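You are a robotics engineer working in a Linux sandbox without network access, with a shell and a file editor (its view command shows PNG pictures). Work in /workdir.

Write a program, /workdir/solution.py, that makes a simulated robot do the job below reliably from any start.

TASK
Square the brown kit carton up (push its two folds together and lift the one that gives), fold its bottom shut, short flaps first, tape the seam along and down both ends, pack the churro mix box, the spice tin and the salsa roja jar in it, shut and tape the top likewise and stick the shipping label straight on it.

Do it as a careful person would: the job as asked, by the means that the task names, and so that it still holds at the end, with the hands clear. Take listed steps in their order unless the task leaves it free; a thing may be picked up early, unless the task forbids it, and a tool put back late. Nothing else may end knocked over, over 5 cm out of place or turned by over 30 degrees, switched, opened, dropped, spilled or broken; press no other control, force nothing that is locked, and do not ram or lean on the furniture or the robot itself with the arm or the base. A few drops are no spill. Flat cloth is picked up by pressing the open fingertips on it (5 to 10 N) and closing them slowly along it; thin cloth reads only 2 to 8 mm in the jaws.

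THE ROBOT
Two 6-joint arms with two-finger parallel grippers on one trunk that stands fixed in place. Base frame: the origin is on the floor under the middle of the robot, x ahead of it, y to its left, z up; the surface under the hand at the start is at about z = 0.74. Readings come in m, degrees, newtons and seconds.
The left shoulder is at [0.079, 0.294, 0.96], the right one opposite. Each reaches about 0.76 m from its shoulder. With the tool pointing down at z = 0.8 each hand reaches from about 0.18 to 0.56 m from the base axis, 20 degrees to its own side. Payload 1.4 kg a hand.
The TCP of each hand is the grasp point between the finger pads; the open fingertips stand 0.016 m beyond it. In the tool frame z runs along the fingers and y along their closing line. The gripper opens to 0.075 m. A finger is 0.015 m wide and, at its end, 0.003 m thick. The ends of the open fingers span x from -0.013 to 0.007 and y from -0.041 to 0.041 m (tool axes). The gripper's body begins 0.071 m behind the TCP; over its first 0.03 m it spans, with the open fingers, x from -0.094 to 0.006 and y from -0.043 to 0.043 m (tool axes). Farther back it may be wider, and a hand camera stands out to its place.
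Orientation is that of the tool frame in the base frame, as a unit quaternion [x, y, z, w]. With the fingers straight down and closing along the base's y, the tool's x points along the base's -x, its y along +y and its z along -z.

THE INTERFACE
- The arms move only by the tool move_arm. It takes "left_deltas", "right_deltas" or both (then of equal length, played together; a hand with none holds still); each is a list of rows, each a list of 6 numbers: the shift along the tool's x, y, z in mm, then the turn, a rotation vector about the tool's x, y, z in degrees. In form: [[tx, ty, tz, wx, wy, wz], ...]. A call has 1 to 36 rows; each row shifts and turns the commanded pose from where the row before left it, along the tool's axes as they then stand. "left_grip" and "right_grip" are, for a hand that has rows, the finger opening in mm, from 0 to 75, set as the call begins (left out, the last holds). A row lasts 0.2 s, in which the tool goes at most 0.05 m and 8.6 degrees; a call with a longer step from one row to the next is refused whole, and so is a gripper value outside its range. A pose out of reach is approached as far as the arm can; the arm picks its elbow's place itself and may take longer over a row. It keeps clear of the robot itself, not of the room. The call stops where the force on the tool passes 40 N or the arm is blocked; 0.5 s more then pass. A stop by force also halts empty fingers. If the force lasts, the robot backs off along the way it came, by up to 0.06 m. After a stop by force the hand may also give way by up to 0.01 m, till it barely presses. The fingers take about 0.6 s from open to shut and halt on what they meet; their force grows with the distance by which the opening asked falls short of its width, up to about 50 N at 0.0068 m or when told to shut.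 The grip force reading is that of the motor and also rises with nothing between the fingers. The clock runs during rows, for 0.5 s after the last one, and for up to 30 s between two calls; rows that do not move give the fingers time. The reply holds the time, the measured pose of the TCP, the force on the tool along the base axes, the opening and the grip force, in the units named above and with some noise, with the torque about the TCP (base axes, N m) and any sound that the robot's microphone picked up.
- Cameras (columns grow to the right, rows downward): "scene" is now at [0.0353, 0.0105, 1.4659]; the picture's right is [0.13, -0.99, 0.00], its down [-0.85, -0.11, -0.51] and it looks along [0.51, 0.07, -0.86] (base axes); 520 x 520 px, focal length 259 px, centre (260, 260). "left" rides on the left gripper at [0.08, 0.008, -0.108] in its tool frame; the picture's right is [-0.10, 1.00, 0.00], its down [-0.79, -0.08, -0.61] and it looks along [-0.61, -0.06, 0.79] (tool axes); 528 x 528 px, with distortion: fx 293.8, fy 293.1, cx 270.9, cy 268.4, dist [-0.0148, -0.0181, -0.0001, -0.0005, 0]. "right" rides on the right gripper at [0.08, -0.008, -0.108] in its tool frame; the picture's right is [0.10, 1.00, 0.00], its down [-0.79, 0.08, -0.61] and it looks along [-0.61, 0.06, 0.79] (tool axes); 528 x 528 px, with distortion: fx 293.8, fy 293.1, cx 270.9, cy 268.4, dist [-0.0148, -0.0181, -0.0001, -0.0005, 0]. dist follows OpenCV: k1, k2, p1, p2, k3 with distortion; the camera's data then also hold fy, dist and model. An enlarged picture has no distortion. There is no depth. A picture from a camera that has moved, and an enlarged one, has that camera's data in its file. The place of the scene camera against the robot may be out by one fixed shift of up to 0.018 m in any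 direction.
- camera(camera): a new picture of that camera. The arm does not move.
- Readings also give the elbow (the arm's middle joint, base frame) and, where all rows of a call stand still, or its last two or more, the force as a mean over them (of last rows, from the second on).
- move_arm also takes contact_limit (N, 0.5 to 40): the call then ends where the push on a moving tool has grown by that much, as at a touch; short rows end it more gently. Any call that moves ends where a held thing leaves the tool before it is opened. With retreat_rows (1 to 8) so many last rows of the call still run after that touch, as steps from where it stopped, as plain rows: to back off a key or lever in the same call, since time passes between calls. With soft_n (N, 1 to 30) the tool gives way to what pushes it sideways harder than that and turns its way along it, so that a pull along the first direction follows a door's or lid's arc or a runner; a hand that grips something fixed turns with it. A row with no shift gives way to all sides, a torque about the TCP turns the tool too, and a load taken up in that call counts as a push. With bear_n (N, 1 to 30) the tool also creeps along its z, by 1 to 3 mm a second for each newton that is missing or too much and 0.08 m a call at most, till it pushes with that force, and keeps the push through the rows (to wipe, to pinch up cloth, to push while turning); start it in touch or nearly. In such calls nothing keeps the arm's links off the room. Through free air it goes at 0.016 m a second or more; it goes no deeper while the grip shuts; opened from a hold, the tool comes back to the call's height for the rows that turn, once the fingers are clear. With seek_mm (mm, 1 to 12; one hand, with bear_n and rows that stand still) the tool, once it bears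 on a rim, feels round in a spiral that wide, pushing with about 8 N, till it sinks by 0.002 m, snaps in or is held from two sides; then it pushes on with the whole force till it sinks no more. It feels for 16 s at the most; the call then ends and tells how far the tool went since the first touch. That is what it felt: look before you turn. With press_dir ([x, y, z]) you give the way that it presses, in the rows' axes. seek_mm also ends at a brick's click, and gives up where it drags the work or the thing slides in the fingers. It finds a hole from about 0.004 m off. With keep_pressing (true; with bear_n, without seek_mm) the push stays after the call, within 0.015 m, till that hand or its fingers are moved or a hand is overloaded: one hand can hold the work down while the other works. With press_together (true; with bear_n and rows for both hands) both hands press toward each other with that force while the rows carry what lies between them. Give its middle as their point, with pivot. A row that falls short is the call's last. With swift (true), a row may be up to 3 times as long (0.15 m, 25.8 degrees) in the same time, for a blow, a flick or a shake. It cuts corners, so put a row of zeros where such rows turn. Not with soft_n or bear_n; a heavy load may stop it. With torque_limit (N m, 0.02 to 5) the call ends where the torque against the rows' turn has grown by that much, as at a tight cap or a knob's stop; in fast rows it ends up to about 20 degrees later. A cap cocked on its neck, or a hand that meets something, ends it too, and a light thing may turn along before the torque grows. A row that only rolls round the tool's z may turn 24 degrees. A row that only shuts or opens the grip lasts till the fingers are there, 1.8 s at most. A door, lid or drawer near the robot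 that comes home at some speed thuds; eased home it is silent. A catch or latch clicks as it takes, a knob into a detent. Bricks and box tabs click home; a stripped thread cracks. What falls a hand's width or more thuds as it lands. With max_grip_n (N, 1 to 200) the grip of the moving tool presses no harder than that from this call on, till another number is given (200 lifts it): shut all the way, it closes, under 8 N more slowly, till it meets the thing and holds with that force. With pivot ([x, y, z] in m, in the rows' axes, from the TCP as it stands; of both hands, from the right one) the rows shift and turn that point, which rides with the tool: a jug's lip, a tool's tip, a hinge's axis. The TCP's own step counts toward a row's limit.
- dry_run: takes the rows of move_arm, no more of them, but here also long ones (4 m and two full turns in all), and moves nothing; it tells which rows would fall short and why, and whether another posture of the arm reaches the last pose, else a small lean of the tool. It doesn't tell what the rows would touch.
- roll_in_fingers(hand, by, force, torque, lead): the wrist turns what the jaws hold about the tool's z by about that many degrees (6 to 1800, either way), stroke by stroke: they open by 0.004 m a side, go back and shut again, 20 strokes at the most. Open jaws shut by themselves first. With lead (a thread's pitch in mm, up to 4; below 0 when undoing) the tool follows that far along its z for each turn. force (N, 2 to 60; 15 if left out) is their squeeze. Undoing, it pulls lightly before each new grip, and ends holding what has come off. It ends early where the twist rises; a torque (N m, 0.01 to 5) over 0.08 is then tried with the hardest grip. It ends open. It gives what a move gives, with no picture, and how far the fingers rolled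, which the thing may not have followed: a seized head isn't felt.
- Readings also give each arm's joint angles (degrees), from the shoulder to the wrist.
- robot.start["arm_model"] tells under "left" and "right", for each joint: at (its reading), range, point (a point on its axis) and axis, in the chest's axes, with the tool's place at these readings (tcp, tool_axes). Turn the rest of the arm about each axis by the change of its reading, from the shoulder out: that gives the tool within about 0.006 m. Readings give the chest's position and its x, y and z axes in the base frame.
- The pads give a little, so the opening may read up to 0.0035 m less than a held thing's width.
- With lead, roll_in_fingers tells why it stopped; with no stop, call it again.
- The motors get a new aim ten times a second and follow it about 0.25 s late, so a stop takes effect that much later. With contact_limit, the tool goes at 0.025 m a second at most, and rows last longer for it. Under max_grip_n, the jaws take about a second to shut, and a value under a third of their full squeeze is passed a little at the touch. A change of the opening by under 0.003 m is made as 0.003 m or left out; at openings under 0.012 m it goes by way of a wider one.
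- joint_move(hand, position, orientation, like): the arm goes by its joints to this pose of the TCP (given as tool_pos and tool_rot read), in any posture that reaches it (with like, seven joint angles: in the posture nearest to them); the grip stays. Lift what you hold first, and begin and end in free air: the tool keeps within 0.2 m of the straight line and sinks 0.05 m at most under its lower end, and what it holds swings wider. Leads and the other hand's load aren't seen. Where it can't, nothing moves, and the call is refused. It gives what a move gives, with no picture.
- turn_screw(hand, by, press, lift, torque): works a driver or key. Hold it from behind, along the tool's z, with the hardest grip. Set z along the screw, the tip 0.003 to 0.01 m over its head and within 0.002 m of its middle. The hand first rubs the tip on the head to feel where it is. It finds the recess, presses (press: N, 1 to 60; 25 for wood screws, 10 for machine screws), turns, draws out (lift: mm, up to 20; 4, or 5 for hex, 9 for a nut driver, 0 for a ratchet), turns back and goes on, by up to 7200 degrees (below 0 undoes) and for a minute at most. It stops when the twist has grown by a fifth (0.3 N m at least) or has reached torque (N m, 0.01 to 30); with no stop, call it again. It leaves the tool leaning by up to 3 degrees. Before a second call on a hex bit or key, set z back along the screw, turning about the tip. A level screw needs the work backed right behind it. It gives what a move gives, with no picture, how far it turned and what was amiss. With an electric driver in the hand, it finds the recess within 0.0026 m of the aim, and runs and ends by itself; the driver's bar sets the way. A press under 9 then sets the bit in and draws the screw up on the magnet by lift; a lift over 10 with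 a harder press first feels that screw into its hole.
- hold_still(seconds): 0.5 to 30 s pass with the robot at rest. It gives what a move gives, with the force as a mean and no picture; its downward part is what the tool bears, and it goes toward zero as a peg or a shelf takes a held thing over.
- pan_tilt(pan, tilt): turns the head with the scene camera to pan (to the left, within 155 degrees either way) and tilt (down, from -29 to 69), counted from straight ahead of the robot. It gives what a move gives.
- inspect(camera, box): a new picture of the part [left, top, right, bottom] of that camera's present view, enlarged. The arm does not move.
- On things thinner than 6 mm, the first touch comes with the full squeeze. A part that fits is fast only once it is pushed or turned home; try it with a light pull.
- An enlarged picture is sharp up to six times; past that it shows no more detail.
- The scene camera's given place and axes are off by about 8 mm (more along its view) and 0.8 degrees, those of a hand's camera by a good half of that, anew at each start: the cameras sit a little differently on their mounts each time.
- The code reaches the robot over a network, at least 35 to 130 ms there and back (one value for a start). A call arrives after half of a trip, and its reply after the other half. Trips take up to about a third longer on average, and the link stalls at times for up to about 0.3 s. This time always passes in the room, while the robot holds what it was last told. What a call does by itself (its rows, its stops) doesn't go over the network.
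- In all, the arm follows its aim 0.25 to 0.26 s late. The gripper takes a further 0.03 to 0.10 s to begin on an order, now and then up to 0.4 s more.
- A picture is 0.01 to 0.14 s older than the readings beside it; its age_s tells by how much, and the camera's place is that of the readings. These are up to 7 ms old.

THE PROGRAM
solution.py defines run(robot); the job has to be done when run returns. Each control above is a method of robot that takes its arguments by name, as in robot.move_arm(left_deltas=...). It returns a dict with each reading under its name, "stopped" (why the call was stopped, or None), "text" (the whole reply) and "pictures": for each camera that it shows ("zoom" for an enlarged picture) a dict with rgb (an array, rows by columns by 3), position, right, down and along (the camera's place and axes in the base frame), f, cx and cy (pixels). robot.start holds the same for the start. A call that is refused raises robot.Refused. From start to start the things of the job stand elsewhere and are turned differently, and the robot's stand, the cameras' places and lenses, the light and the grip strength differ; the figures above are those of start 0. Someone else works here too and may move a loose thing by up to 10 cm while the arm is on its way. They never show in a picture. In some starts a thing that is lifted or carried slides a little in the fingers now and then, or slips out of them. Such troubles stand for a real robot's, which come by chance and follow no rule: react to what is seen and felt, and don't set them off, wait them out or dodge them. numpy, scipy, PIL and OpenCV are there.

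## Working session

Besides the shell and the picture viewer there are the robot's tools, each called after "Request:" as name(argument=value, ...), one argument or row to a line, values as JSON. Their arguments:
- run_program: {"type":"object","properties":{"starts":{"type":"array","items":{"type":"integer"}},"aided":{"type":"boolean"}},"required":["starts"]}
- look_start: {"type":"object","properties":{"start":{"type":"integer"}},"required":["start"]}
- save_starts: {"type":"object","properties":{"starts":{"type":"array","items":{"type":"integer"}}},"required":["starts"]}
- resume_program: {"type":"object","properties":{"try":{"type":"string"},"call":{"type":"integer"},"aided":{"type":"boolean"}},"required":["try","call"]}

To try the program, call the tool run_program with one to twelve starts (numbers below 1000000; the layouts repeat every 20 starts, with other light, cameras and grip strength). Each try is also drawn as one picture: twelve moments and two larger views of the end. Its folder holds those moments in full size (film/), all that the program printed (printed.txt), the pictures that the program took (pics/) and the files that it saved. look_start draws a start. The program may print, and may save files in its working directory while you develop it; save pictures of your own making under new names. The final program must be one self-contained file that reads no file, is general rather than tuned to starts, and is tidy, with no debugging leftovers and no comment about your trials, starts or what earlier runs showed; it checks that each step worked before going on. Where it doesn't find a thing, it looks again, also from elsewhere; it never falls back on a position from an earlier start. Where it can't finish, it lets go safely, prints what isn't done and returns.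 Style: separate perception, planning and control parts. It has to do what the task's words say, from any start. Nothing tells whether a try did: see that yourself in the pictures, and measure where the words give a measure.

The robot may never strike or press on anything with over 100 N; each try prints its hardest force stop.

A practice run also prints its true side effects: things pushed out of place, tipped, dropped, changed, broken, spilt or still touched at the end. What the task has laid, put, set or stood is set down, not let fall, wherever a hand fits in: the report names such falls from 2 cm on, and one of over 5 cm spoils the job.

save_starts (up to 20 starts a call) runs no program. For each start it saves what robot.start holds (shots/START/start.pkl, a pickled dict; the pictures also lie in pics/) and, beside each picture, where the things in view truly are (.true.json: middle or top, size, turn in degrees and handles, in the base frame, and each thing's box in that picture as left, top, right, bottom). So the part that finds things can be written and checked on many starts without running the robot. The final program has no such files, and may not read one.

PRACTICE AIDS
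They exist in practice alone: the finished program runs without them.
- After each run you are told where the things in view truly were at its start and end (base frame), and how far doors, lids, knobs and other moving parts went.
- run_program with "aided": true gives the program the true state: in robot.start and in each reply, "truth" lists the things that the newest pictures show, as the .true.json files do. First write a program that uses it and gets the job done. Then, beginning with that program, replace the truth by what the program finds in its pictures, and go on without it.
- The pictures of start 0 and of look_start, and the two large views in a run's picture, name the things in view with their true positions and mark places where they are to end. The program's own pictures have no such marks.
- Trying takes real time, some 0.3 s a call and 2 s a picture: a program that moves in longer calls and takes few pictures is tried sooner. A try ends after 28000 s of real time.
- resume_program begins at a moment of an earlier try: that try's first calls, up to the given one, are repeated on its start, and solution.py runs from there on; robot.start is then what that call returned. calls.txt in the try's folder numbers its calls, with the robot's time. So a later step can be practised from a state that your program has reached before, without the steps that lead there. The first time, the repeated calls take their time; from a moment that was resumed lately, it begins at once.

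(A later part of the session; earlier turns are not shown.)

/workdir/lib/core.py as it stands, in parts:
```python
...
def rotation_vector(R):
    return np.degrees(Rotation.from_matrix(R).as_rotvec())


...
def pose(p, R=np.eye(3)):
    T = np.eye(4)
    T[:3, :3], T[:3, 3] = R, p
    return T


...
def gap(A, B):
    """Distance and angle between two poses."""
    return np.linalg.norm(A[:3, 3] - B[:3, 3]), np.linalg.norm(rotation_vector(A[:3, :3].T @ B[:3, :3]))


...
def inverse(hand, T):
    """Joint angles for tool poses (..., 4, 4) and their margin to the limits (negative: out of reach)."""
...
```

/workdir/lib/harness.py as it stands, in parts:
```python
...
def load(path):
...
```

```bash
cd /workdir && cat src/75_roller.py; sed -n '/DONE 2/,/DONE 3/p' runs/069_start51/log.txt | cut -c1-200 | grep -v "^\[[0-9]*\]  text" | head -120
```

```text
# ======================================================================================
# Control: the tape gun's roller
# ======================================================================================

FEELING = 2.5  # a touch too light for tape to stick


class Roller:
    """Guides the roller along the tape's way.

    Sight and touch tell how far it is off its reckoned place: by one shift in the room and one that turns with the gun.
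    """

    def __init__(self, rig, carton):
        self.rig, self.carton = rig, carton
        self.errors, self.doubt = np.zeros(6), np.diag([.007, .007, .007, .009, .006, .004]) ** 2
        self.aside, self.drag, self.left_lag = 0., 0., None
        self.follow()

    def gun(self):
        return self.rig.tool(RIGHT) @ self.rig.loads[RIGHT].T

    def error(self, gun):
        return self.errors[:3] + gun[:3, :3] @ self.errors[3:]

    def learn(self, direction, value, noise):
        """Takes in the error that was measured along a direction, and tells by how much that was a surprise."""
        row = np.r_[direction, direction @ self.gun()[:3, :3]]
        gain, surprise = self.doubt @ row / (row @ self.doubt @ row + noise ** 2), value - row @ self.errors
        self.errors, self.doubt = self.errors + gain * surprise, self.doubt - np.outer(gain, row @ self.doubt)
        return surprise

    def follow(self):
        """While the left hand holds the carton, it feels how that sways or slides."""
        lag = None if self.rig.idle(LEFT) else self.rig.lag(LEFT) * [1, 1, 0]
        if lag is not None and self.left_lag is not None:
            self.carton = self.carton.but(place=self.carton.place + self.left_lag - lag)
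        self.left_lag = lag

    def sight(self):
        """Measures the gun with the scene camera, unless its hub is hidden."""
        view = self.rig.view("scene", apply(self.gun(), HUB) + .06 * CORNERS, bare=[RIGHT])
        values, directions, fit = find_hub(view, self.gun())
        if fit > SURE:
            for direction, value in zip(directions, values):
                self.learn(direction, value, .005)

    def aim(self, along, elevation, off=0., force=0., drag=0.):
        gun, push = on_seam(self.carton, along, elevation, off)
        held = self.rig.loads[RIGHT].T
        return Aim(shifted(gun, self.aside * gun[:3, 2] - self.error(gun)) @ inv(held),
                   force * push + drag * np.cross(push, gun[:3, 2]), apply(held, ROLLER))

    def glide(self, *steps):
        """Takes the roller through places (along, elevation, off) without pressing."""
        self.rig.stroke({RIGHT: [self.aim(*step) for step in steps]})
        self.follow()

    def bear(self, along, elevation, force=LAYING, rolling=False):
        """Presses at a place, or rolls to it; tells how much deeper than expected the roller went."""
        rig = self.rig
        rig.stroke({RIGHT: [self.aim(along, elevation, 0, force, rolling * self.drag)]}, speed=.1)
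        self.follow()
        gun, push = on_seam(self.carton, along, elevation)
        error = (apply(gun, ROLLER) - apply(self.gun(), ROLLER)) @ push
        if rolling and error - self.error(gun) @ push < -.015:
            raise Failure("the roller has run off the carton")
        self.doubt[:3, :3] += .003 ** 2 * np.outer(push, push)
        self.drag = rolling * np.clip(rig.exerted(RIGHT) @ np.cross(push, gun[:3, 2]), -1.5, 2.5)
        return -self.learn(push, error, .001)

    def feel(self, along, elevation):
        """Feels for the carton and stays just off it."""
        if np.linalg.norm(self.rig.lag(RIGHT)) > .009:
            self.rig.restate(RIGHT, self.rig.commanded[RIGHT])
        for _ in range(4):
            deeper = self.bear(along, elevation, FEELING)
            self.glide((along, elevation, .002))
            if deeper < .008:
                return
        raise Failure("the roller does not meet the carton")

    def land(self, along, elevation):
        """Comes down on the carton from close by, since a press from afar makes the roller swerve."""
        self.feel(along, elevation)
        self.bear(along, elevation)

    def roll(self, places, taped):
        """Rolls from the first place through the others. Where no tape is heard to run on bare card, it tries again to either side."""
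        for start, end in zip(places, places[1:]):
            for swerve in (0, .013, -.026, None):
                self.bear(*end, LAYING + .5 * bool(swerve), rolling=True)
                if taped or self.rig.heard("rip"):
                    break
                if swerve is None:
                    raise Failure("the tape does not take")
                self.glide((*end, .01))
                self.aside += swerve
                self.glide((*start, .01))
                self.land(*start)
[84 172s] DONE 2 standing it bottom up
[89 180s]  confirm tape  True [443 -599 2] [-19 -5 -1]
[102 192s]  confirm tape  True [341 -699 30] [-21 -4 -1]
[105 204s]  see lead/expect_carton 0.75 on its op [388 -42 -78] c93 [0 0 0 0] err [-15 -13 -2] c87 [0 -0 1 0]
[111 211s]  see shift/lead 0.76 on its op [393 -100 -80] c94 [0 0 0 0] err [-15 -15 -2] c86 [-2 -0 1 0]
[115 218s]  see crease/expect_carton 0.50 on its op [394 -106 -79] c100 [0 0 0 0] err [-14 -21 -1] c86 [-2 -0 1 0]
[122 230s]  see fold_short_flaps/crease 0.51 on its op [407 -113 -77] c94 [27 0 0 0] err [-16 -16 -2] c86 [-1 -0 1 27]
[124 234s]  see crease/expect_carton 0.70 on its op [407 -113 -77] c94 [27 0 0 0] err [-15 -16 -2] c86 [-1 -0 1 27]
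[131 246s]  see fold_short_flaps/crease 0.68 on its op [406 -129 -72] c94 [27 27 0 0] err [-15 -15 -1] c86 [-1 27 -1 27]
[134 251s]  see overbend_short_flaps/expect_carton 0.60 on its op [405 -128 -72] c93 [27 27 0 0] err [-16 -14 -1] c86 [-1 27 -1 27]
[143 268s]  see fold_short_flaps/overbend_short_flaps 0.67 on its op [406 -132 -72] c92 [90 90 0 0] err [-16 -14 -2] c88 [-2 97 -2 90]
[147 274s]  see lead/expect_carton 0.57 on its op [406 -131 -71] c91 [90 90 0 0] err [-16 -12 -1] c88 [-2 97 -2 90]
[153 281s]  see shift/lead 0.71 on its op [439 -138 -86] c92 [90 90 0 0] err [-17 -13 -1] c87 [-1 97 -1 90]
[156 286s]  see shut_long_flaps/expect_carton 0.69 on its op [440 -138 -87] c92 [90 90 0 0] err [-17 -13 -2] c87 [-1 97 -1 90]
[187 321s]  see seal/measure_for_taping 0.57 on its op [414 -142 -89] c93 [90 90 90 90] err [-18 -12 -1] c87 [90 97 90 90]
[191 326s]  see seal/measure_for_taping 0.47 on its op [413 -133 -86] c93 [90 90 90 90] err [-20 -4 2] c87 [90 97 90 90]
[194 331s]  confirm tape  True [326 -708 30] [-36 -13 -1]
[219 352s] sight [] 0  at [107 -5 50] true [113 6 36] box[20 4 -2] F [-0 -2 -0] e [9 -8 -3]
[221 355s] bear [-98 100 2] -11  at [102 9 16] true [102 17 15] box[19 4 -2] F [-1 2 -5] e [12 -4 -13]
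  !stopped move_arm stopped in row 2 (right hand): the arm was blocked; the commanded pose is now the measured one
[234 366s] FAIL bear/stroke/drive/halt stopped in row 2 (right hand): the arm was blocked; the commanded pose is now the measured one
[254 387s]  confirm tape  True [330 -712 30] [-35 -14 -2]
[256 390s]  see whole/recover 0.64 on its op [424 -147 -88] c92 [90 90 50 50] err [-17 -12 -2] c87 [53 97 53 90]
[259 400s]  see shut_long_flaps/expect_carton 0.61 on its op [424 -146 -88] c91 [90 90 50 50] err [-18 -11 -2] c87 [53 97 53 90]
[270 411s]  see seal/shut_long_flaps 0.67 on its op [414 -144 -88] c90 [90 90 50 50] err [-19 -9 -1] c87 [53 97 90 90]
[285 431s]  see seal/measure_for_taping 0.27 on its op [422 -150 -95] c88 [90 90 90 90] err [-7 -15 -8] c87 [90 97 90 90]
[287 434s]  see seal/measure_for_taping 0.37 on its op [422 -149 -94] c89 [90 90 90 90] err [-7 -14 -7] c87 [90 97 90 90]
[291 438s]  see seal/measure_for_taping 0.47 on its op [409 -140 -87] c93 [90 90 90 90] err [-20 -5 -0] c87 [90 97 90 90]
[294 441s]  see seal/measure_for_taping 0.40 on its op [410 -139 -86] c94 [90 90 90 90] err [-19 -4 1] c87 [90 97 90 90]
[297 447s]  confirm tape  True [330 -711 30] [-35 -13 -2]
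[318 465s] sight [] 0  at [107 -4 52] true [113 9 39] box[19 4 -1] F [-0 -2 -0] e [8 -8 -3]
[320 468s] bear [-98 100 2] -11  at [104 9 16] true [103 19 16] box[19 4 -1] F [-1 2 -5] e [12 -3 -13]
[333 479s] bear [-185 112 2] -3  at [126 1 -44] true [130 14 -46] box[19 4 -1] F [-4 3 -2] e [7 -4 -14]
[335 480s] bear [-185 112] 2  at [126 1 -47] true [132 14 -48] box[20 4 -1] F [-6 -0 -0] e [9 -4 -14]
[336 482s] bear [-145 112 6] 3 RIP at [125 -5 -12] true [128 4 -16] box[20 5 -0] F [-6 0 0] e [12 -4 -14]
  !stopped move_arm stopped in row 2 (right hand): the arm was blocked; the commanded pose is now the measured one
  !stopped move_arm stopped in row 4 (left hand): the arm was blocked (hand on something outside); the commanded pose is now the measured one
[346 492s] FAIL bear/stroke/drive/halt stopped in row 4 (left hand): the arm was blocked (hand on something outside); the commanded pose is now the m
[372 517s]  confirm tape  True [334 -716 30] [-34 -14 -2]
[374 519s]  see whole/recover 0.56 on its op [416 -144 -87] c92 [90 90 50 50] err [-19 -10 -1] c87 [90 97 90 90]
[378 529s]  see shut_long_flaps/expect_carton 0.52 on its op [416 -144 -87] c92 [90 90 50 50] err [-19 -10 -1] c87 [90 97 90 90]
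[389 539s]  see seal/shut_long_flaps 0.52 on its op [416 -143 -87] c91 [90 90 50 50] err [-19 -10 -1] c87 [90 97 90 90]
[404 559s]  see seal/measure_for_taping 0.32 on its op [411 -145 -90] c92 [90 90 90 90] err [-19 -12 -4] c87 [90 97 90 90]
[406 561s]  see seal/measure_for_taping 0.50 on its op [412 -146 -87] c92 [90 90 90 90] err [-17 -13 -1] c87 [90 97 90 90]
[410 566s]  see seal/measure_for_taping 0.27 on its op [413 -135 -85] c94 [90 90 90 90] err [-17 -2 1] c87 [90 97 90 90]
[414 572s]  confirm tape  True [335 -716 31] [-33 -14 -1]
[435 590s] sight [] 0  at [106 -3 51] true [118 2 40] box[17 13 1] F [-0 -2 -0] e [7 -7 -4]
[437 592s] bear [-98 100 2] -9 RIP at [102 7 16] true [111 14 15] box[17 13 1] F [-1 2 -5] e [10 -4 -12]
[450 603s] bear [-185 112 2] 6  at [126 0 -46] true [129 6 -48] box[17 12 1] F [-2 1 -1] e [14 -2 -13]
[452 605s] bear [-185 112] 4 RIP at [125 -1 -46] true [127 8 -47] box[17 12 1] F [-6 1 -1] e [18 -2 -13]
[453 606s] bear [-145 112 6] 2 RIP at [126 -3 -11] true [128 1 -14] box[18 13 2] F [-6 -0 1] e [19 -2 -13]
  !stopped move_arm stopped in row 2 (right hand): the arm was blocked; the commanded pose is now the measured one
[463 615s] bear [-98 100 2] -1  at [101 2 16] true [98 -1 16] box[21 12 2] F [-0 -0 -3] e [21 -2 -13]
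[466 618s] bear [-98 100] 2  at [100 -2 16] true [96 -3 16] box[21 12 2] F [-1 1 -7] e [21 -2 -12]
[467 619s] bear [-60 95 6] 0 RIP at [68 1 16] true [69 3 17] box[20 12 2] F [-1 -0 -7] e [21 -2 -11]
[468 620s] bear [-20 92 6] 1 RIP at [20 -1 16] true [24 2 16] box[20 12 2] F [-1 0 -7] e [21 -2 -10]
[472 628s] bear [18 68 6] 3 RIP at [-16 0 16] true [-11 4 17] box[22 13 2] F [-1 -1 -5] e [23 -2 -4]
[473 630s] bear [55 40 6] 3 RIP at [-59 0 16] true [-55 8 14] box[22 13 2] F [-0 0 -6] e [24 -2 4]
[474 632s] bear [92 6 6] 3 RIP at [-87 -0 16] true [-90 10 11] box[23 13 2] F [-1 -0 -6] e [24 -2 13]
[483 644s] bear [145 2 2] 5 RIP at [-126 -3 -7] true [-129 7 -13] box[22 11 1] F [1 -0 -0] e [17 -2 14]
[486 645s] bear [145 2] 2  at [-126 -1 -7] true [-129 9 -13] box[23 11 1] F [6 -0 -0] e [15 -2 14]
[487 646s] bear [185 2 6] 1 RIP at [-126 -1 -40] true [-128 8 -45] box[22 11 1] F [6 0 -1] e [14 -2 14]
[499 673s]  confirm tape  True [337 -724 31] [-34 -16 -1]
[500 673s]  see whole/seal 0.83 on its op [418 -148 -87] c92 [90 90 90 90] err [-17 -12 -1] c87 [90 97 90 91]
[500 673s] DONE 3 shutting and taping its bottom
```

```bash
cd /workdir && head -30 runs/069_start51/log.txt | cut -c1-200; sed -n '/DONE 7/,/\[803/p' runs/069_start51/log.txt | cut -c1-200; W=200 ./tt 069 51 219 235;  W=200 ./tt 069 51 690 704
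```

```text
[21 20s]  confirm churr True [484 214 -30] [-9 -9 -1]
[21 20s]  confirm spice True [502 35 -58] [-13 -12 -0]
[21 20s]  confirm salsa True [375 -57 -89] [-14 -9 -0]
[21 20s]  confirm tape  True [431 -601 3] [-31 -7 0]
[21 20s]  confirm label False [0 0 0] [-648 -30 74]
[21 20s]  confirm label found [633 17 -75] [-15 -13 -1]
[21 20s] DONE 0 finding the things
[25 57s]  confirm spice False [502 35 -58] [-13 -12 -0]
[29 59s]  confirm spice found [505 36 -59] [-10 -11 -1]
[39 75s]  confirm spice True [587 245 -49] [-10 -14 10]
[42 80s]  confirm salsa True [377 -56 -87] [-12 -8 -0]
[51 92s]  confirm salsa True [366 264 -4] [-4 -12 -0]
[54 98s]  see slide_flat/expect_carton 0.92 lying [498 -207 -107] c2 [0 0 0 0] err [-19 -9 -1] c2 [0 -0 0 0]
[57 105s]  see square_up/slide_flat 0.96 lying [418 -129 -84] c2 [0 0 0 0] err [-18 -9 -2] c2 [0 -0 0 0]
[60 111s]  see slide_flat/expect_carton 0.96 lying [417 -129 -84] c2 [0 0 0 0] err [-19 -9 -2] c2 [0 -0 0 0]
[63 118s]  see square_up/slide_flat 0.94 lying [436 -116 -101] c2 [0 0 0 0] err [-18 -9 -1] c2 [0 -0 0 0]
[66 122s]  see break_open/expect_carton 0.93 lying [436 -116 -101] c2 [0 0 0 0] err [-18 -9 -1] c2 [0 -0 0 0]
[74 142s]  see square_up/square 0.64 lying [424 -98 -99] c89 [0 0 0 0] err [-30 9 1] c89 [0 -0 0 0]
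[74 142s] DONE 1 squaring the carton
[78 162s]  see lead/expect_carton 0.70 lying [424 -99 -99] c89 [0 0 0 0] err [-30 8 1] c89 [0 -0 0 0]
[84 172s]  see roll_up/lead 0.84 on its op [389 -42 -77] c93 [0 0 0 0] err [-14 -14 -1] c87 [0 -0 1 0]
[84 172s] DONE 2 standing it bottom up
[89 180s]  confirm tape  True [443 -599 2] [-19 -5 -1]
[102 192s]  confirm tape  True [341 -699 30] [-21 -4 -1]
[105 204s]  see lead/expect_carton 0.75 on its op [388 -42 -78] c93 [0 0 0 0] err [-15 -13 -2] c87 [0 -0 1 0]
[111 211s]  see shift/lead 0.76 on its op [393 -100 -80] c94 [0 0 0 0] err [-15 -15 -2] c86 [-2 -0 1 0]
[115 218s]  see crease/expect_carton 0.50 on its op [394 -106 -79] c100 [0 0 0 0] err [-14 -21 -1] c86 [-2 -0 1 0]
[122 230s]  see fold_short_flaps/crease 0.51 on its op [407 -113 -77] c94 [27 0 0 0] err [-16 -16 -2] c86 [-1 -0 1 27]
[124 234s]  see crease/expect_carton 0.70 on its op [407 -113 -77] c94 [27 0 0 0] err [-15 -16 -2] c86 [-1 -0 1 27]
[131 246s]  see fold_short_flaps/crease 0.68 on its op [406 -129 -72] c94 [27 27 0 0] err [-15 -15 -1] c86 [-1 27 -1 27]
[585 811s] DONE 7 packing the salsa roja jar
[588 825s]  see lead/expect_carton 0.50 on its sh [406 -33 -90] c86 [0 0 0 0] err [-15 -12 -1] c87 [2 -0 -0 -0]
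[594 833s]  see shift/lead 0.61 on its sh [406 -154 -73] c88 [0 0 0 0] err [-17 -12 -0] c87 [2 -0 -1 -0]
[596 836s]  see crease/expect_carton 0.35 on its sh [406 -155 -73] c89 [0 0 0 0] err [-17 -13 -0] c87 [2 -0 -1 -0]
[603 847s]  see fold_short_flaps/crease 0.54 on its sh [407 -167 -76] c88 [27 0 0 0] err [-17 -13 -1] c87 [1 -0 -1 28]
[605 850s]  see crease/expect_carton 0.55 on its sh [407 -165 -76] c87 [27 0 0 0] err [-18 -12 -1] c87 [1 -0 -1 28]
[612 862s]  see fold_short_flaps/crease 0.57 on its sh [419 -177 -77] c88 [27 27 0 0] err [-17 -13 -1] c87 [1 27 -1 28]
[615 867s]  see overbend_short_flaps/expect_carton 0.43 on its sh [418 -175 -77] c86 [27 27 0 0] err [-19 -10 -1] c87 [1 27 -1 28]
[624 885s]  see fold_short_flaps/overbend_short_flaps 0.51 on its sh [418 -177 -77] c88 [90 90 0 0] err [-18 -12 -1] c87 [1 85 -1 87]
[628 892s]  see lead/expect_carton 0.54 on its sh [416 -175 -76] c88 [90 90 0 0] err [-20 -11 -0] c87 [1 85 -1 87]
[634 899s]  see shift/lead 0.60 on its sh [456 -138 -87] c88 [90 90 0 0] err [-17 -13 -1] c87 [1 85 -0 87]
[637 905s]  see shut_long_flaps/expect_carton 0.59 on its sh [458 -138 -88] c85 [90 90 0 0] err [-15 -12 -2] c87 [1 85 -0 87]
[663 935s]  see seal/measure_for_taping 0.39 on its sh [448 -138 -88] c87 [90 90 90 90] err [-18 -10 -2] c87 [89 90 90 90]
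[665 938s]  see seal/measure_for_taping 0.30 on its sh [448 -139 -87] c87 [90 90 90 90] err [-17 -11 -1] c87 [89 90 90 90]
[669 943s]  see seal/measure_for_taping 0.58 on its sh [446 -129 -87] c87 [90 90 90 90] err [-19 -3 -1] c87 [89 90 90 90]
[672 945s]  see seal/measure_for_taping 0.54 on its sh [445 -127 -87] c87 [90 90 90 90] err [-20 -0 -1] c87 [89 90 90 90]
[675 952s]  confirm tape  True [338 -725 31] [-33 -17 -1]
[697 971s] sight [] 0  at [107 -3 53] true [110 5 39] box[20 0 1] F [-0 -4 -0] e [8 -7 -2]
[700 974s] bear [-98 100 2] -11 RIP at [102 11 16] true [100 16 14] box[20 0 1] F [-1 3 -6] e [12 -2 -12]
  !stopped move_arm stopped in row 9 (right hand): the arm was blocked; the commanded pose is now the measured one
[703]  text: heard: snap
[703 978s] FAIL glide/stroke/drive/halt stopped in row 9 (right hand): the arm was blocked; the commanded pose is now the measured one
[723 1000s]  confirm tape  True [344 -732 31] [-32 -19 -2]
[725 1002s]  see whole/recover 0.61 on its sh [448 -139 -88] c87 [90 90 50 50] err [-18 -12 -1] c87 [53 89 53 89]
[728 1006s]  confirm tape  True [339 -728 31] [-37 -15 -2]
[738 1015s]  confirm tape  True [342 -705 30] [-35 -14 -2]
[741 1024s]  see shut_long_flaps/expect_carton 0.67 on its sh [448 -138 -88] c87 [90 90 50 50] err [-19 -11 -1] c87 [53 89 53 89]
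[752 1035s]  see seal/shut_long_flaps 0.57 on its sh [448 -138 -88] c87 [90 90 50 50] err [-18 -11 -1] c87 [90 90 53 90]
[767 1054s]  see seal/measure_for_taping 0.31 on its sh [448 -139 -88] c87 [90 90 90 90] err [-18 -12 -1] c87 [89 90 90 90]
[769 1057s]  see seal/measure_for_taping 0.47 on its sh [448 -140 -88] c87 [90 90 90 90] err [-18 -13 -1] c87 [89 90 90 90]
[773 1061s]  see seal/measure_for_taping 0.48 on its sh [446 -129 -88] c87 [90 90 90 90] err [-20 -2 -1] c87 [89 90 90 90]
[776 1068s]  confirm tape  True [344 -705 30] [-33 -14 -2]
[798 1086s] sight [] 0  at [105 -3 51] true [107 6 38] box[20 2 1] F [-0 -3 -0] e [6 -6 -3]
[800 1089s] bear [-98 100 2] -10 RIP at [101 11 16] true [100 16 14] box[19 1 1] F [-0 1 -4] e [9 -2 -13]
  !stopped move_arm stopped in row 9 (right hand): the arm was blocked; the commanded pose is now the measured one
[803]  text: heard: snap
221 bear/drive L lag[3 -7 -6] F[2 -1 17] w55 R lag[1 5 11] F[-0 -1 0] w22 | [356 -132 865] -88 89 c87 [90 97 90 90]  
700 bear/drive L lag[4 -4 -7] F[2 1 16] w54 R lag[1 6 11] F[0 3 2] w22 | [542 -121 792] -86 90 c87 [90 90 90 90] heard: rip 
```

```bash
cd /workdir && grep -v "^ *left\|^ *chest\|^ *head\|^ *pic\|truth" runs/069_start51/stops.txt | cut -c1-700 | head -60
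```

```text
234 move_arm {'right_deltas': [[5.7, 10.5, -0.6, -1.1, 1.0, 2.1], [5.7, 10.4, -0.4, -1.1, 0.9, 2.1]]} 
 clock: 365.8
right_tool_pos: [0.4346, -0.3675, 1.0481]
right_tool_rot: [0.106, 0.682, 0.111, 0.715]
right_contact_force: [0.2, -2.2, -2.8]
right_moment: [-0.26, -0.16, -0.03]
right_gripper_width: 0.0217
right_grasp_force: 52.6
right_joint angles: [-21.4, -19.5, 0.0, 154.4, -47.9, 68.7, 18.8]
right_elbow: [-0.0029, -0.2752, 1.2089]
right joints allow a turn about the tool's z of: [90.0, -130.0]
stops so far: 1
stopped in row 2 (right hand): the arm was blocked; the commanded pose is now the measured one
345 move_arm {'right_deltas': [[18.3, -2.7, -2.9, 0.3, 2.3, -0.3], [18.3, -2.6, -2.8, 0.3, 2.3, -0.3]]} 
 clock: 489.6
right_tool_pos: [0.4272, -0.2949, 1.1586]
right_tool_rot: [0.03, 0.655, 0.077, 0.751]
right_contact_force: [-0.3, 0.6, -0.7]
right_moment: [0.25, -0.17, -0.01]
right_gripper_width: 0.0217
right_grasp_force: 52.5
right_joint angles: [-3.2, -34.0, 0.0, 140.2, -24.3, 83.6, 9.4]
right_elbow: [-0.0671, -0.293, 1.1789]
right joints allow a turn about the tool's z of: [100.0, -120.0]
heard: rip
stops so far: 2
stopped in row 2 (right hand): the arm was blocked; the commanded pose is now the measured one
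346 move_arm {'right_deltas': [[-5.6, 1.1, 0.7, -0.2, -1.1, -0.6], [-5.6, 1.0, 0.8, -0.2, -1.1, -0.6], [-5.6, 1.0, 0.9, -0.2, -1.1, -0.6], [-5.6, 0.9, 1.0, -0.2, -1.1, -0.6]], 'left_deltas': [[29.9, -6.7, 5.3, 1.4, 5.9, -1.5], [29.3, -5.8, 8.5, 1.4, 5.9, -1.5], [28.4, -4.8, 11.6, 1.4, 5.9, -1.5], [27.2, -3.8, 14.6, 1.4, 5.9, -1.5]]} 
 clock: 492.0
right_tool_pos: [0.4273, -0.2906, 1.1592]
right_tool_rot: [0.022, 0.653, 0.079, 0.753]
right_contact_force: [0.6, -0.4, -0.1]
right_moment: [0.31, -0.04, -0.03]
right_gripper_width: 0.0217
right_grasp_force: 52.0
right_joint angles: [-2.5, -34.0, 0.0, 140.3, -24.7, 83.5, 8.9]
right_elbow: [-0.0669, -0.294, 1.1789]
right joints allow a turn about the tool's z of: [100.0, -120.0]
stops so far: 3
stopped in row 4 (left hand): the arm was blocked (hand on something outside); the commanded pose is now the measured one
462 move_arm {'right_deltas': [[18.5, -2.9, -2.8, 0.3, 2.4, -0.4], [18.5, -2.7, -2.6, 0.3, 2.4, -0.4]]} 
 clock: 613.9
right_tool_pos: [0.4237, -0.293, 1.1585]
right_tool_rot: [0.039, 0.653, 0.069, 0.753]
right_contact_force: [0.1, -1.4, 0.1]
right_moment: [0.19, 0.0, 0.02]
right_gripper_width: 0.0217
right_grasp_force: 52.2
right_joint angles: [-1.5, -35.1, 0.0, 141.0, -24.2, 86.7, 9.2]
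right_elbow: [-0.072, -0.2961, 1.176]
right joints allow a turn about the tool's z of: [100.0, -120.0]
heard: rip
stops so far: 4
stopped in row 2 (right hand): the arm was blocked; the commanded pose is now the measured one
703 move_arm {'right_deltas': [[-12.1, 1.7, 2.8, -0.0, -0.0, -0.0], [0.4, -20.6, -0.5, -0.1, 0.2, 0.7], [0.8, -20.8, -0.6, -0.1, 0.4, 0.7], [1.1, -20.9, -0.8, -0.0, 0.5, 0.8], [15.5, -16.4, -3.9, 0.1, 0.5, 1.4], [15.4, -17.0, -3.9, 0.1, 0.5, 1.4], [18.6, -5.8, -4.1, 0.1, 0.1, 0.7], [18.7, -6.0, -4.3, 0.1, 0.1, 0.7], [18.7, -6.2, -4.4, 0.1, 0.1, 0.7]]} 
 clock: 978.1
right_tool_pos: [0.4609, -0.3749, 0.9722]
right_tool_rot: [0.106, 0.686, 0.126, 0.708]
right_contact_force: [0.5, -0.8, -2.3]
right_moment: [-0.08, -0.09, -0.04]
```

```bash
cd /workdir && sed -n '700,712p;219,236p' runs/069_start51/calls.txt | cut -c1-100 | tr '\n' ';'; grep -A14 "^703 " runs/069_start51/stops.txt | cut -c1-200 | tail -13; cat > /tmp/a51.py <<'E'
import sys; sys.path.insert(0,'/workdir/lib')
from harness import *
import pickle,glob
job,n,truth=pickle.load(open('/workdir/runs/069_start51/ck_3.pkl','rb'))
print(job.rig.calibration.offsets, vars(job.rig.calibration).keys())
for k,v in job.rig.calibration.errors.items(): print(k, (v[:3,3]*1e3).round(1), rotation_vector(v[:3,:3]).round(2))
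for f in sorted(glob.glob('/workdir/runs/069_start51/stop_*.pkl'),key=lambda f:int(f.split('_')[-1][:-4])):
    before,commands,rep=pickle.load(open(f,'rb'))
    for h in commands:
        T=pose(rep[h+'_tool_pos'],Rotation.from_quat(rep[h+'_tool_rot']).as_matrix())
        print(f[-12:],h,len(commands[h]),np.round(gap(T,commands[h][-1]),3),(commands[h][-1][:3,3]-T[:3,3]).round(3),inverse(h,commands[h][-1])[0].round(1),inverse(h,T)[0].round(1))
E
python /tmp/a51.py; cat src/40_calibration.py
```

```text
219 352.7 s inspect;220 353.6 s joint_move;221 354.6 s move_arm;222 355.4 s joint_move;223 356.2 s joint_move;224 357.0 s joint_move;225 357.9 s joint_move;226 358.7 s joint_move;227 359.5 s joint_move;228 360.3 s joint_move;229 361.1 s joint_move;230 361.9 s joint_move;231 362.7 s joint_move;232 363.5 s joint_move;233 364.3 s joint_move;234 365.8 s move_arm;235 365.9 s camera;236 365.9 s camera;700 973.7 s move_arm;701 974.5 s joint_move;702 975.2 s joint_move;703 978.1 s move_arm;704 978.2 s camera;705 978.3 s camera;706 979.1 s joint_move;707 979.9 s joint_move;708 980.8 s move_arm;709 982.0 s move_arm;710 982.8 s joint_move;711 983.6 s joint_move;712 984.4 s joint_move;left_tool_pos: [0.4578, -0.0739, 0.8694]
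left_tool_rot: [0.644, 0.717, -0.181, 0.196]
left_contact_force: [-0.5, -0.8, 1.0]
left_moment: [-0.04, 0.02, 0.01]
left_gripper_width: 0.0545
left_grasp_force: 1.1
left_joint angles: [39.6, 53.0, 0.0, 54.4, 49.6, 68.6, -39.8]
left_elbow: [0.2381, 0.1532, 1.119]
right_tool_pos: [0.4609, -0.3749, 0.9722]
right_tool_rot: [0.106, 0.686, 0.126, 0.708]
right_contact_force: [0.5, -0.8, -2.3]
right_moment: [-0.08, -0.09, -0.04]
right_gripper_width: 0.0217
{'left': array([ 1.684,  0.303,  0.384, -0.95 , -0.601, -1.021]), 'right': array([ 0.369,  0.783,  0.827,  5.081, -0.109,  1.752])} dict_keys(['values', 'offsets', 'errors'])
scene [ 1.2  4.9 15.5] [-0.4   0.05  0.57]
left [3.3 3.4 1. ] [-0.19 -0.04 -0.06]
right [-2.1  2.2  0.4] [ 0.21 -0.36 -0.14]
stop_234.pkl right 2 [ 0.065 12.868] [0.    0.025 0.06 ] [-19.9 -21.3 152.7 -56.9  64.7  24.6] [-21.4 -19.5 154.4 -47.8  68.7  18.7]
stop_346.pkl right 4 [0.022 4.704] [-0.001 -0.003  0.022] [ -2.7 -34.2 139.5 -27.9  83.8   7.2] [ -2.5 -34.  140.4 -24.9  83.5   8.9]
stop_346.pkl left 4 [ 0.125 25.068] [-0.049  0.071 -0.09 ] [ 41.8  40.3  79.7  51.6  75.2 -27.8] [ 42.1  33.6  75.3  37.9  69.2 -26.2]
stop_349.pkl right 2 [0.022 4.704] [-0.001 -0.003  0.022] [ -2.7 -34.2 139.5 -27.9  83.8   7.2] [ -2.5 -34.  140.4 -24.9  83.5   8.9]
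stop_703.pkl right 9 [ 0.067 13.663] [ 0.006 -0.002  0.066] [-21.8   4.3 155.  -85.6  67.2  21.4] [-21.7   6.4 156.9 -75.4  67.   19.7]
stop_803.pkl right 9 [ 0.066 13.9  ] [ 0.006 -0.003  0.065] [-22.6   4.  154.5 -85.   66.1  21.6] [-22.5   5.5 156.3 -73.9  65.9  20. ]
stop_892.pkl right 9 [ 0.065 13.554] [ 0.006 -0.002  0.065] [-22.4   4.9 154.7 -86.2  67.1  21.7] [-22.3   6.4 156.7 -75.6  67.1  20.1]
stop_984.pkl right 9 [ 0.066 13.701] [ 0.007 -0.001  0.065] [-22.9   3.7 154.5 -84.6  66.6  21.7] [-23.1   5.4 156.4 -73.9  66.2  20.1]
top_1086.pkl right 9 [ 0.064 13.626] [ 0.006 -0.003  0.064] [-23.2   4.9 154.6 -86.   66.8  21.7] [-23.1   6.3 156.3 -75.   66.6  20.2]
top_1178.pkl right 9 [ 0.067 13.829] [ 0.005 -0.002  0.067] [-23.    4.9 154.4 -85.5  67.3  21.5] [-22.9   7.1 156.1 -75.1  67.3  19.9]
top_1321.pkl right 9 [ 0.066 13.853] [ 0.005 -0.002  0.066] [-23.9   4.8 153.7 -85.   66.2  22. ] [-23.7   6.6 155.3 -73.9  66.3  20.3]


# ======================================================================================
# Perception: calibration of the arms and cameras on the things on the table
# ======================================================================================

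SEEN_TIP = np.array([.003, .0398, .016])  # the point of an open finger's outline, in the tool frame


def nudge(values):
    return pose(values[:3], turn(values[3:]))


def softened(misfit, scale):
    """A misfit that counts less and less beyond the scale."""
    return np.sign(misfit) * scale * np.sqrt(np.log1p((misfit / scale) ** 2))


class Calibration:
    """By how much the joints' readings and the cameras' given poses are off."""

    SPREAD = np.r_[[.01] * 3, [.55] * 3, ([.6] * 3 + [1.6] * 3 + [.004] * 3 + [.35] * 3) * 2]

    def __init__(self, values=np.zeros(30)):
        self.values = values
        self.offsets = {LEFT: values[6:12], RIGHT: values[18:24]}
        self.errors = {"scene": nudge(values[:6]), LEFT: nudge(values[12:18]), RIGHT: nudge(values[24:30])}

    def camera_pose(self, view):
        T = view.mount @ self.errors[view.camera]
        if view.camera == "scene":
            return T
        return forward(view.camera, view.readings[view.camera] + self.offsets[view.camera]) @ T


def find_fingertips(views):
    """The two pixels at which the open fingers of a hand end, from that hand's views."""
    view, zoom, half = views[0], 4, 26
    tips = []
    for finger in (-1, 1):
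        guess = view.project(apply(view.T @ inv(view.mount), SEEN_TIP * [1, finger, 1]))
        u, v = guess.astype(int) - half
        crops = np.array([w.rgb[v:v + 2 * half, u:u + 2 * half, 0] for w in views], np.float32)
        crops /= np.median(crops[:, :half // 2], axis=(1, 2))[:, None, None]
        crop = cv2.resize(np.percentile(crops, 65, axis=0), None, fx=zoom, fy=zoom, interpolation=cv2.INTER_CUBIC)
        level = (np.percentile(crop, 4) + np.median(crop[:half * zoom // 2])) / 2
        _, labels, stats, _ = cv2.connectedComponentsWithStats((crop < level).astype(np.uint8))
        rows, columns = np.nonzero(labels == 1 + stats[1:, cv2.CC_STAT_AREA].argmax())
        tips.append([u + (columns[rows <= rows.min() + zoom].mean() + .5) / zoom, v + rows.min() / zoom])
    return np.array(tips)


def align_view(view, place):
    """Turns and shifts a view until the flat carton at this place lies on its image."""
    def outline(margin):
        corners = np.array([(-.11 - margin, -.124 - margin, .009), (.258 + margin, -.124 - margin, .009),
                            (.258 + margin, .124 + margin, .009), (-.11 - margin, .124 + margin, .009)])
        ring = np.concatenate([np.linspace(corners[k - 1], corners[k], 12) for k in range(4)])
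        return apply(planar(*place, TABLE), ring)

    points = np.concatenate([outline(m) for m in (-.005, -.015, -.035, .005, .015, .035)])
    signs = np.repeat([1, -1], len(points) // 2)
    eye, random = view.T[:3, 3], np.random.default_rng(0)
    best, spread = np.zeros(3), 8.
    for _ in range(5):
        turns = np.vstack([best, best + random.uniform(-spread, spread, (300, 3))])
        paint, clear = view.look("card", points + np.cross(np.radians(turns)[:, None], points - eye))
        best, spread = turns[((paint - .5) * clear * signs).sum(1).argmax()], spread * .4
    view.T = pose(eye, turn(-best) @ view.T[:3, :3])


def calibrate(views, carton, things):
    """Fits joint offsets, camera poses and the places of all things to the edges in all views."""
    names = list(things)
    models = [(flat_carton_faces, "card")] + [(lambda v, n=n: thing_faces(n, v), COLOURS[n]) for n in names]
    start = np.r_[np.zeros(30), carton, np.ravel([things[n] for n in names])]
    spread = np.r_[Calibration.SPREAD, [.05, .05, 10] * len(models)]
    by_hand = {hand: [view for view in views if view.camera == hand] for hand in HANDS}
    tips = {hand: find_fingertips(by_hand[hand]) for hand in HANDS}
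    for view in by_hand[LEFT] + by_hand[RIGHT]:
        align_view(view, carton)

    def set_views(values):
        calibration = Calibration(values[:30])
        for view in views:
            view.T = calibration.camera_pose(view)
        return calibration, [model(place) for (model, _), place in zip(models, values[30:].reshape(-1, 3))]

    def misfit(values):
        calibration, faces = set_views(values)
        off = []
        for hand, (view, *_) in by_hand.items():
            tool = view.T @ inv(view.mount @ calibration.errors[hand])
            off.append(view.project(apply(tool, SEEN_TIP * [[1, -1, 1], [1, 1, 1]])) - tips[hand])
        return np.concatenate([e.misfit(faces[k]) for k, e in edges]), np.ravel(off)

    def cost(values):
        on_edges, on_tips = misfit(values)
        return np.r_[.15 * softened(on_edges, soft), softened(on_tips, 4), (values - start) / spread]

    values = start.copy()
    for stage, (reach, soft) in enumerate(((.014, 8), (.01, 4), (.014, 6), (.007, 2), (.004, 1.2))):
        places, count = values[30:].reshape(-1, 3), 1 if stage < 2 else len(models)
        if stage == 2:
            for k, name in enumerate(names, 1):
                places[k] = fit_thing(views, name, places[k], (.04, .04, 10))[0]
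        edges = [(k, Edges(view, model(places[k]), colour, reach))
                 for k, (model, colour) in enumerate(models[:count]) for view in views]
        edges = [(k, e) for k, e in edges if len(e.found) > 5]
        values = least_squares(cost, values, x_scale=spread, max_nfev=5).x
        calibration, _ = set_views(values)
    places = values[30:].reshape(-1, 3)
    share = np.mean(np.abs(misfit(values)[0]) < 2)
    return calibration, places[0], dict(zip(names, places[1:])), share
```

```bash
cd /workdir; cat dev/exp60.py | head -60; for r in 061 062; do cat runs/${r}_start31/log.txt | cut -c1-170 | tail -42; done; W=200 ./tt 069 51 336 349
```

```text
import harness as H
def truth_pose(name,lie_hint=None):
    t=H.SPY.truth[TN[name]]
    if name!=GUN:
        lie=FLAT_LIE if t['tilt']<30 or t['tilt']>150 else fallen_lies(name)[0]
        return resting(name,*t['centre'][:2],t['yaw'])@lie
    h,c=np.array(t['handles'][0]),np.array(t['centre']);best=None
    for lie in [FLAT_LIE]+fallen_lies(GUN):
        d=lie[:3,:3]@[.094,.017,0];yaw=azimuth(c-h)-azimuth(d);T=resting(GUN,*h[:2],yaw)@lie
        e=abs(T[2,3]-h[2])+abs(d[2]-(c-h)[2])+abs(np.degrees(np.arccos(np.clip(T[2,2],-1,1)))-t['tilt'])/3000
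        if best is None or e<best[0]: best=e,T
    return best[1]
def by_truth():
    def find(b,name,where=None,views=()):
        b.rest(*b.idle_hands());b.overview();p=np.array(H.SPY.truth[TN[name]]['centre'])*[1,1,0]+[0,0,TABLE]
        hand=RIGHT if name==GUN else LEFT
        for P in look_poses(hand,p,b.room.without(),2,b.rig.body(OTHER[hand])):
            b.rig.travel({hand:P},{hand:OPEN});b.rig.view(hand)
        b.note(name,truth_pose(name));say('found',name,{k:v for k,v in H.SPY.truth[TN[name]].items() if k!='name'},quarters_rolled(b.poses[name]))
    def confirm(b,name,views,T):
        P=truth_pose(name);P=min(P@symmetries(name),key=lambda Q:gap(Q,T)[1]);ok=gap(P,T)[0]<.025 and gap(P,T)[1]<20
        if ok: b.note(name,P)
        return ok
    Bench.find,Bench.confirm=find,confirm
def tip(b,name,rolls,pitch=0):
    def choose():
        places=free_places(name,b.poses[name][:2,3],b.table,b.room.without(name,'table'),Swept(cartons=[b.carton]))
        return np.concatenate([places@pose(r*Z)@tipped(name,a,pitch) for a in rolls for r in(0,.015)]),np.concatenate([effort(places,b.poses[name])+.1*k for k in range(2*len(rolls))])
    b.fallen[name]=b.poses[name];b.carry(name,choose);say('tipped',name,rolls,tr(TN[name]))
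def tried(b,f,*a):
    try: f(*a)
    except Failure as e:
        say('gave up',e)
        try: b.let_go()
        except Failure: pass
def blocking(b):
    rig=b.rig;b.places=Places(b.carton,b.table,b.fixtures(),b.room.solids[GUN]);b.take_gun()
    c=Carton(b.places.taping,ON_FLAPS,short=90,long=90);r=Roller(rig,c);A=r.aim(*TAPE_WAY[1][0],.035);C=rig.command_for(RIGHT,reaching(RIGHT,A.T))
    try: rig.travel({RIGHT:A.T})
    except Failure as e: say('travel',e)
    def go(tag,poses,left=False,**k):
        call=dict(right_deltas=rig.rows(RIGHT,poses),**k)
        if left: call['left_deltas']=[[0]*6]*len(poses)
        t0=H.SPY.clock
        try: rep=rig.robot.move_arm(**call)
        except rig.robot.Refused as e: return say(tag,'refused',str(e)[:80])
        rig.read(rep);rig.commanded[RIGHT]=rig.read_poses[RIGHT] if rep['stopped'] else poses[-1]
        say(tag,len(poses),'%.1fs'%(H.SPY.clock-t0),(rep['stopped'] or 'ok')[:22],n0((rig.read_poses[RIGHT][:3,3]-C[:3,3])*1e3),n0(rep['right_contact_force']))
        return rep['stopped']
    def up(n=4): return [between(rig.commanded[RIGHT],C,(k+1)/n) for k in range(n)]
    for tag,k in (('contact',dict(contact_limit=40)),('soft',dict(soft_n=30)),('torque',dict(torque_limit=5)),('grip',dict(right_grip=0)),('pivot',dict(pivot=[0,0,0])),('bear',dict(bear_n=1))):
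        go(tag+' up',up(),**k)
        go(tag+' side',[shifted(C,.01*j*Y) for j in (0,1,2,3)],**k)
        go(tag+' back+still',up()+[C]*3,**k)
    go('both',up(),True)
    go('down fast',up()+[shifted(C,.04*Z),C])
    rig.commanded[RIGHT]=C;rig.restate(RIGHT);say('joint_move',rig.reply['stopped'],n0((rig.read_poses[RIGHT][:3,3]-C[:3,3])*1e3))
    rig.pause(1);say('still',rig.reply['stopped'],n0((rig.read_poses[RIGHT][:3,3]-C[:3,3])*1e3))
    for dz in (.005,.01,.015,.02): go('drop%g'%dz,up()+[shifted(C,dz*Z)]*2+[C])
    go('one row',[shifted(C,-.02*Z)])
[21 22s]  confirm churr True [489 214 -30] [-4 -9 -1]
[21 22s]  confirm spice True [509 37 -59] [-6 -10 -1]
[21 22s]  confirm salsa True [381 -56 -97] [-8 -8 -0]
[21 22s]  confirm tape  True [441 -600 3] [-21 -6 0]
[21 22s]  confirm label True [638 19 -75] [-10 -11 -1]
[21 22s] DONE 0 finding the things
[24 58s]  confirm tape  True [445 -598 3] [-17 -4 -0]
[33 68s]  confirm tape  True [378 -678 29] [-17 -4 -2]
[35 72s]  confirm tape  True [367 -684 29] [-28 -10 -2]
  !stopped move_arm stopped in row 21 (right hand): the arm was blocked; the commanded pose is now the measured one
[39]  text: stops so far: 1
[39 82s] FAIL _run_module_as_main/_run_code/blocking/travel stopped in row 21 (right hand): the arm was blocked; the commanded pose is now the measured one
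[41 82s] travel stopped in row 21 (right hand): the arm was blocked; the commanded pose is now the measured one
  !stopped move_arm stopped in row 4 (right hand): the arm was blocked; the commanded pose is now the measured one
[42]  text: stops so far: 2
[42 84s] plain up 4 2.2s stopped in row 4 (righ [6 -0 -51] [-0 0 -3]
  !stopped move_arm stopped in row 10 (right hand): the arm was blocked; the commanded pose is now the measured one
[43 87s] plain up+still 10 3.1s stopped in row 10 (rig [7 -0 -50] [-0 0 -3]
  !stopped move_arm stopped in row 28 (right hand): the arm was blocked; the commanded pose is now the measured one
[44 94s] plain slow 28 6.7s stopped in row 28 (rig [5 -0 -47] [1 -0 -3]
  !stopped move_arm stopped in row 4 (right hand): the arm was blocked; the commanded pose is now the measured one
Traceback (most recent call last):
  File "/workdir/lib/harness.py", line 25, in call
    with open('stops.txt','a') as g: print(s.n,name,{a:np.round(b,1).tolist() for a,b in k.items()},'\n',rep['text'],file=g)
                                                       ~~~~~~~~^^^^^
numpy._core._exceptions._UFuncOutputCastingError: Cannot cast ufunc 'multiply' output from dtype('float64') to dtype('bool') with casting rule 'same_kind'
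[45 95s] end
[47 96s] soft back+still 7 2.5s stopped in row 7 (righ [6 0 -50] [-0 0 -4]
  !stopped move_arm stopped in row 4 (right hand): the arm was blocked; the commanded pose is now the measured one
[48 98s] torque up 4 1.9s stopped in row 4 (righ [7 0 -49] [-0 -0 -3]
[49 98s] torque side refused row 1 steps farther than a row can; nothing moved
  !stopped move_arm stopped in row 7 (right hand): the arm was blocked; the commanded pose is now the measured one
[50 100s] torque back+still 7 2.6s stopped in row 7 (righ [6 -0 -51] [0 -1 -3]
  !stopped move_arm stopped in row 4 (right hand): the arm was blocked; the commanded pose is now the measured one
[51 102s] grip up 4 1.9s stopped in row 4 (righ [7 0 -50] [0 -0 -2]
[52 102s] grip side refused row 1 steps farther than a row can; nothing moved
  !stopped move_arm stopped in row 7 (right hand): the arm was blocked; the commanded pose is now the measured one
[53 105s] grip back+still 7 2.5s stopped in row 7 (righ [7 1 -51] [0 -0 -2]
  !stopped move_arm stopped in row 4 (right hand): the arm was blocked; the commanded pose is now the measured one
[54 107s] pivot up 4 1.9s stopped in row 4 (righ [7 1 -50] [1 0 -3]
[55 107s] pivot side refused row 1 steps farther than a row can; nothing moved
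  !stopped move_arm stopped in row 7 (right hand): the arm was blocked; the commanded pose is now the measured one
[56 109s] pivot back+still 7 2.6s stopped in row 7 (righ [7 -1 -50] [0 0 -4]
  !stopped move_arm stopped in row 4 (right hand): the arm was blocked; the commanded pose is now the measured one
[57 111s] bear up 4 1.9s stopped in row 4 (righ [8 -0 -48] [-0 0 -3]
[58 111s] bear side refused row 1 steps farther than a row can; nothing moved
  !stopped move_arm stopped in row 7 (right hand): the arm was blocked; the commanded pose is now the measured one
[59 114s] bear back+still 7 2.5s stopped in row 7 (righ [8 0 -48] [0 -0 -2]
  !stopped move_arm stopped in row 4 (right hand): the arm was blocked; the commanded pose is now the measured one
[60 116s] both 4 1.9s stopped in row 4 (righ [6 0 -50] [1 -1 -3]
  !stopped move_arm stopped in row 6 (right hand): the arm was blocked; the commanded pose is now the measured one
[61 118s] down fast 6 2.3s stopped in row 6 (righ [4 1 -46] [0 -0 -3]
[62 119s] joint_move None [6 -0 -44]
[63 120s] still None [6 -1 -44]
  !stopped move_arm stopped in row 7 (right hand): the arm was blocked; the commanded pose is now the measured one
[64 123s] drop0.005 7 2.5s stopped in row 7 (righ [7 -1 -82] [1 -0 -3]
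  !stopped move_arm stopped in row 7 (right hand): the arm was blocked; the commanded pose is now the measured one
[65 125s] drop0.01 7 2.5s stopped in row 7 (righ [5 -1 -49] [-0 -1 -3]
  !stopped move_arm stopped in row 7 (right hand): the arm was blocked; the commanded pose is now the measured one
[66 128s] drop0.015 7 2.5s stopped in row 7 (righ [6 0 -47] [0 0 -2]
  !stopped move_arm stopped in row 7 (right hand): the arm was blocked; the commanded pose is now the measured one
[67 130s] drop0.02 7 2.5s stopped in row 7 (righ [5 0 -46] [0 -1 -3]
[68 130s] one row refused row 1 steps farther than a row can; nothing moved
  !stopped move_arm stopped in row 6 (right hand): the arm was blocked; the commanded pose is now the measured one
[69 133s] yaw15 6 2.4s stopped in row 6 (righ [5 -2 -45] [0 0 -3]
[70 134s] yaw30 6 1.8s ok [-2 2 -4] [2 1 -5]
[71 136s] yaw45 6 1.8s ok [-7 2 4] [0 2 -6]

[71 136s] end
336 bear/drive L lag[3 -4 -5] F[1 0 18] w49 R lag[-4 -4 -4] F[8 2 -5] w22 | [354 -139 866] -86 90 c87 [90 97 90 90] heard: rip 
349 bear/drive L lag[0 0 0] F[-2 -0 -0] w49 R lag[0 0 0] F[0 1 -0] w22 | [356 -139 866] -86 90 c87 [90 97 90 90]  ROW 4 (left hand): the arm was blocked (hand on something outside)
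```

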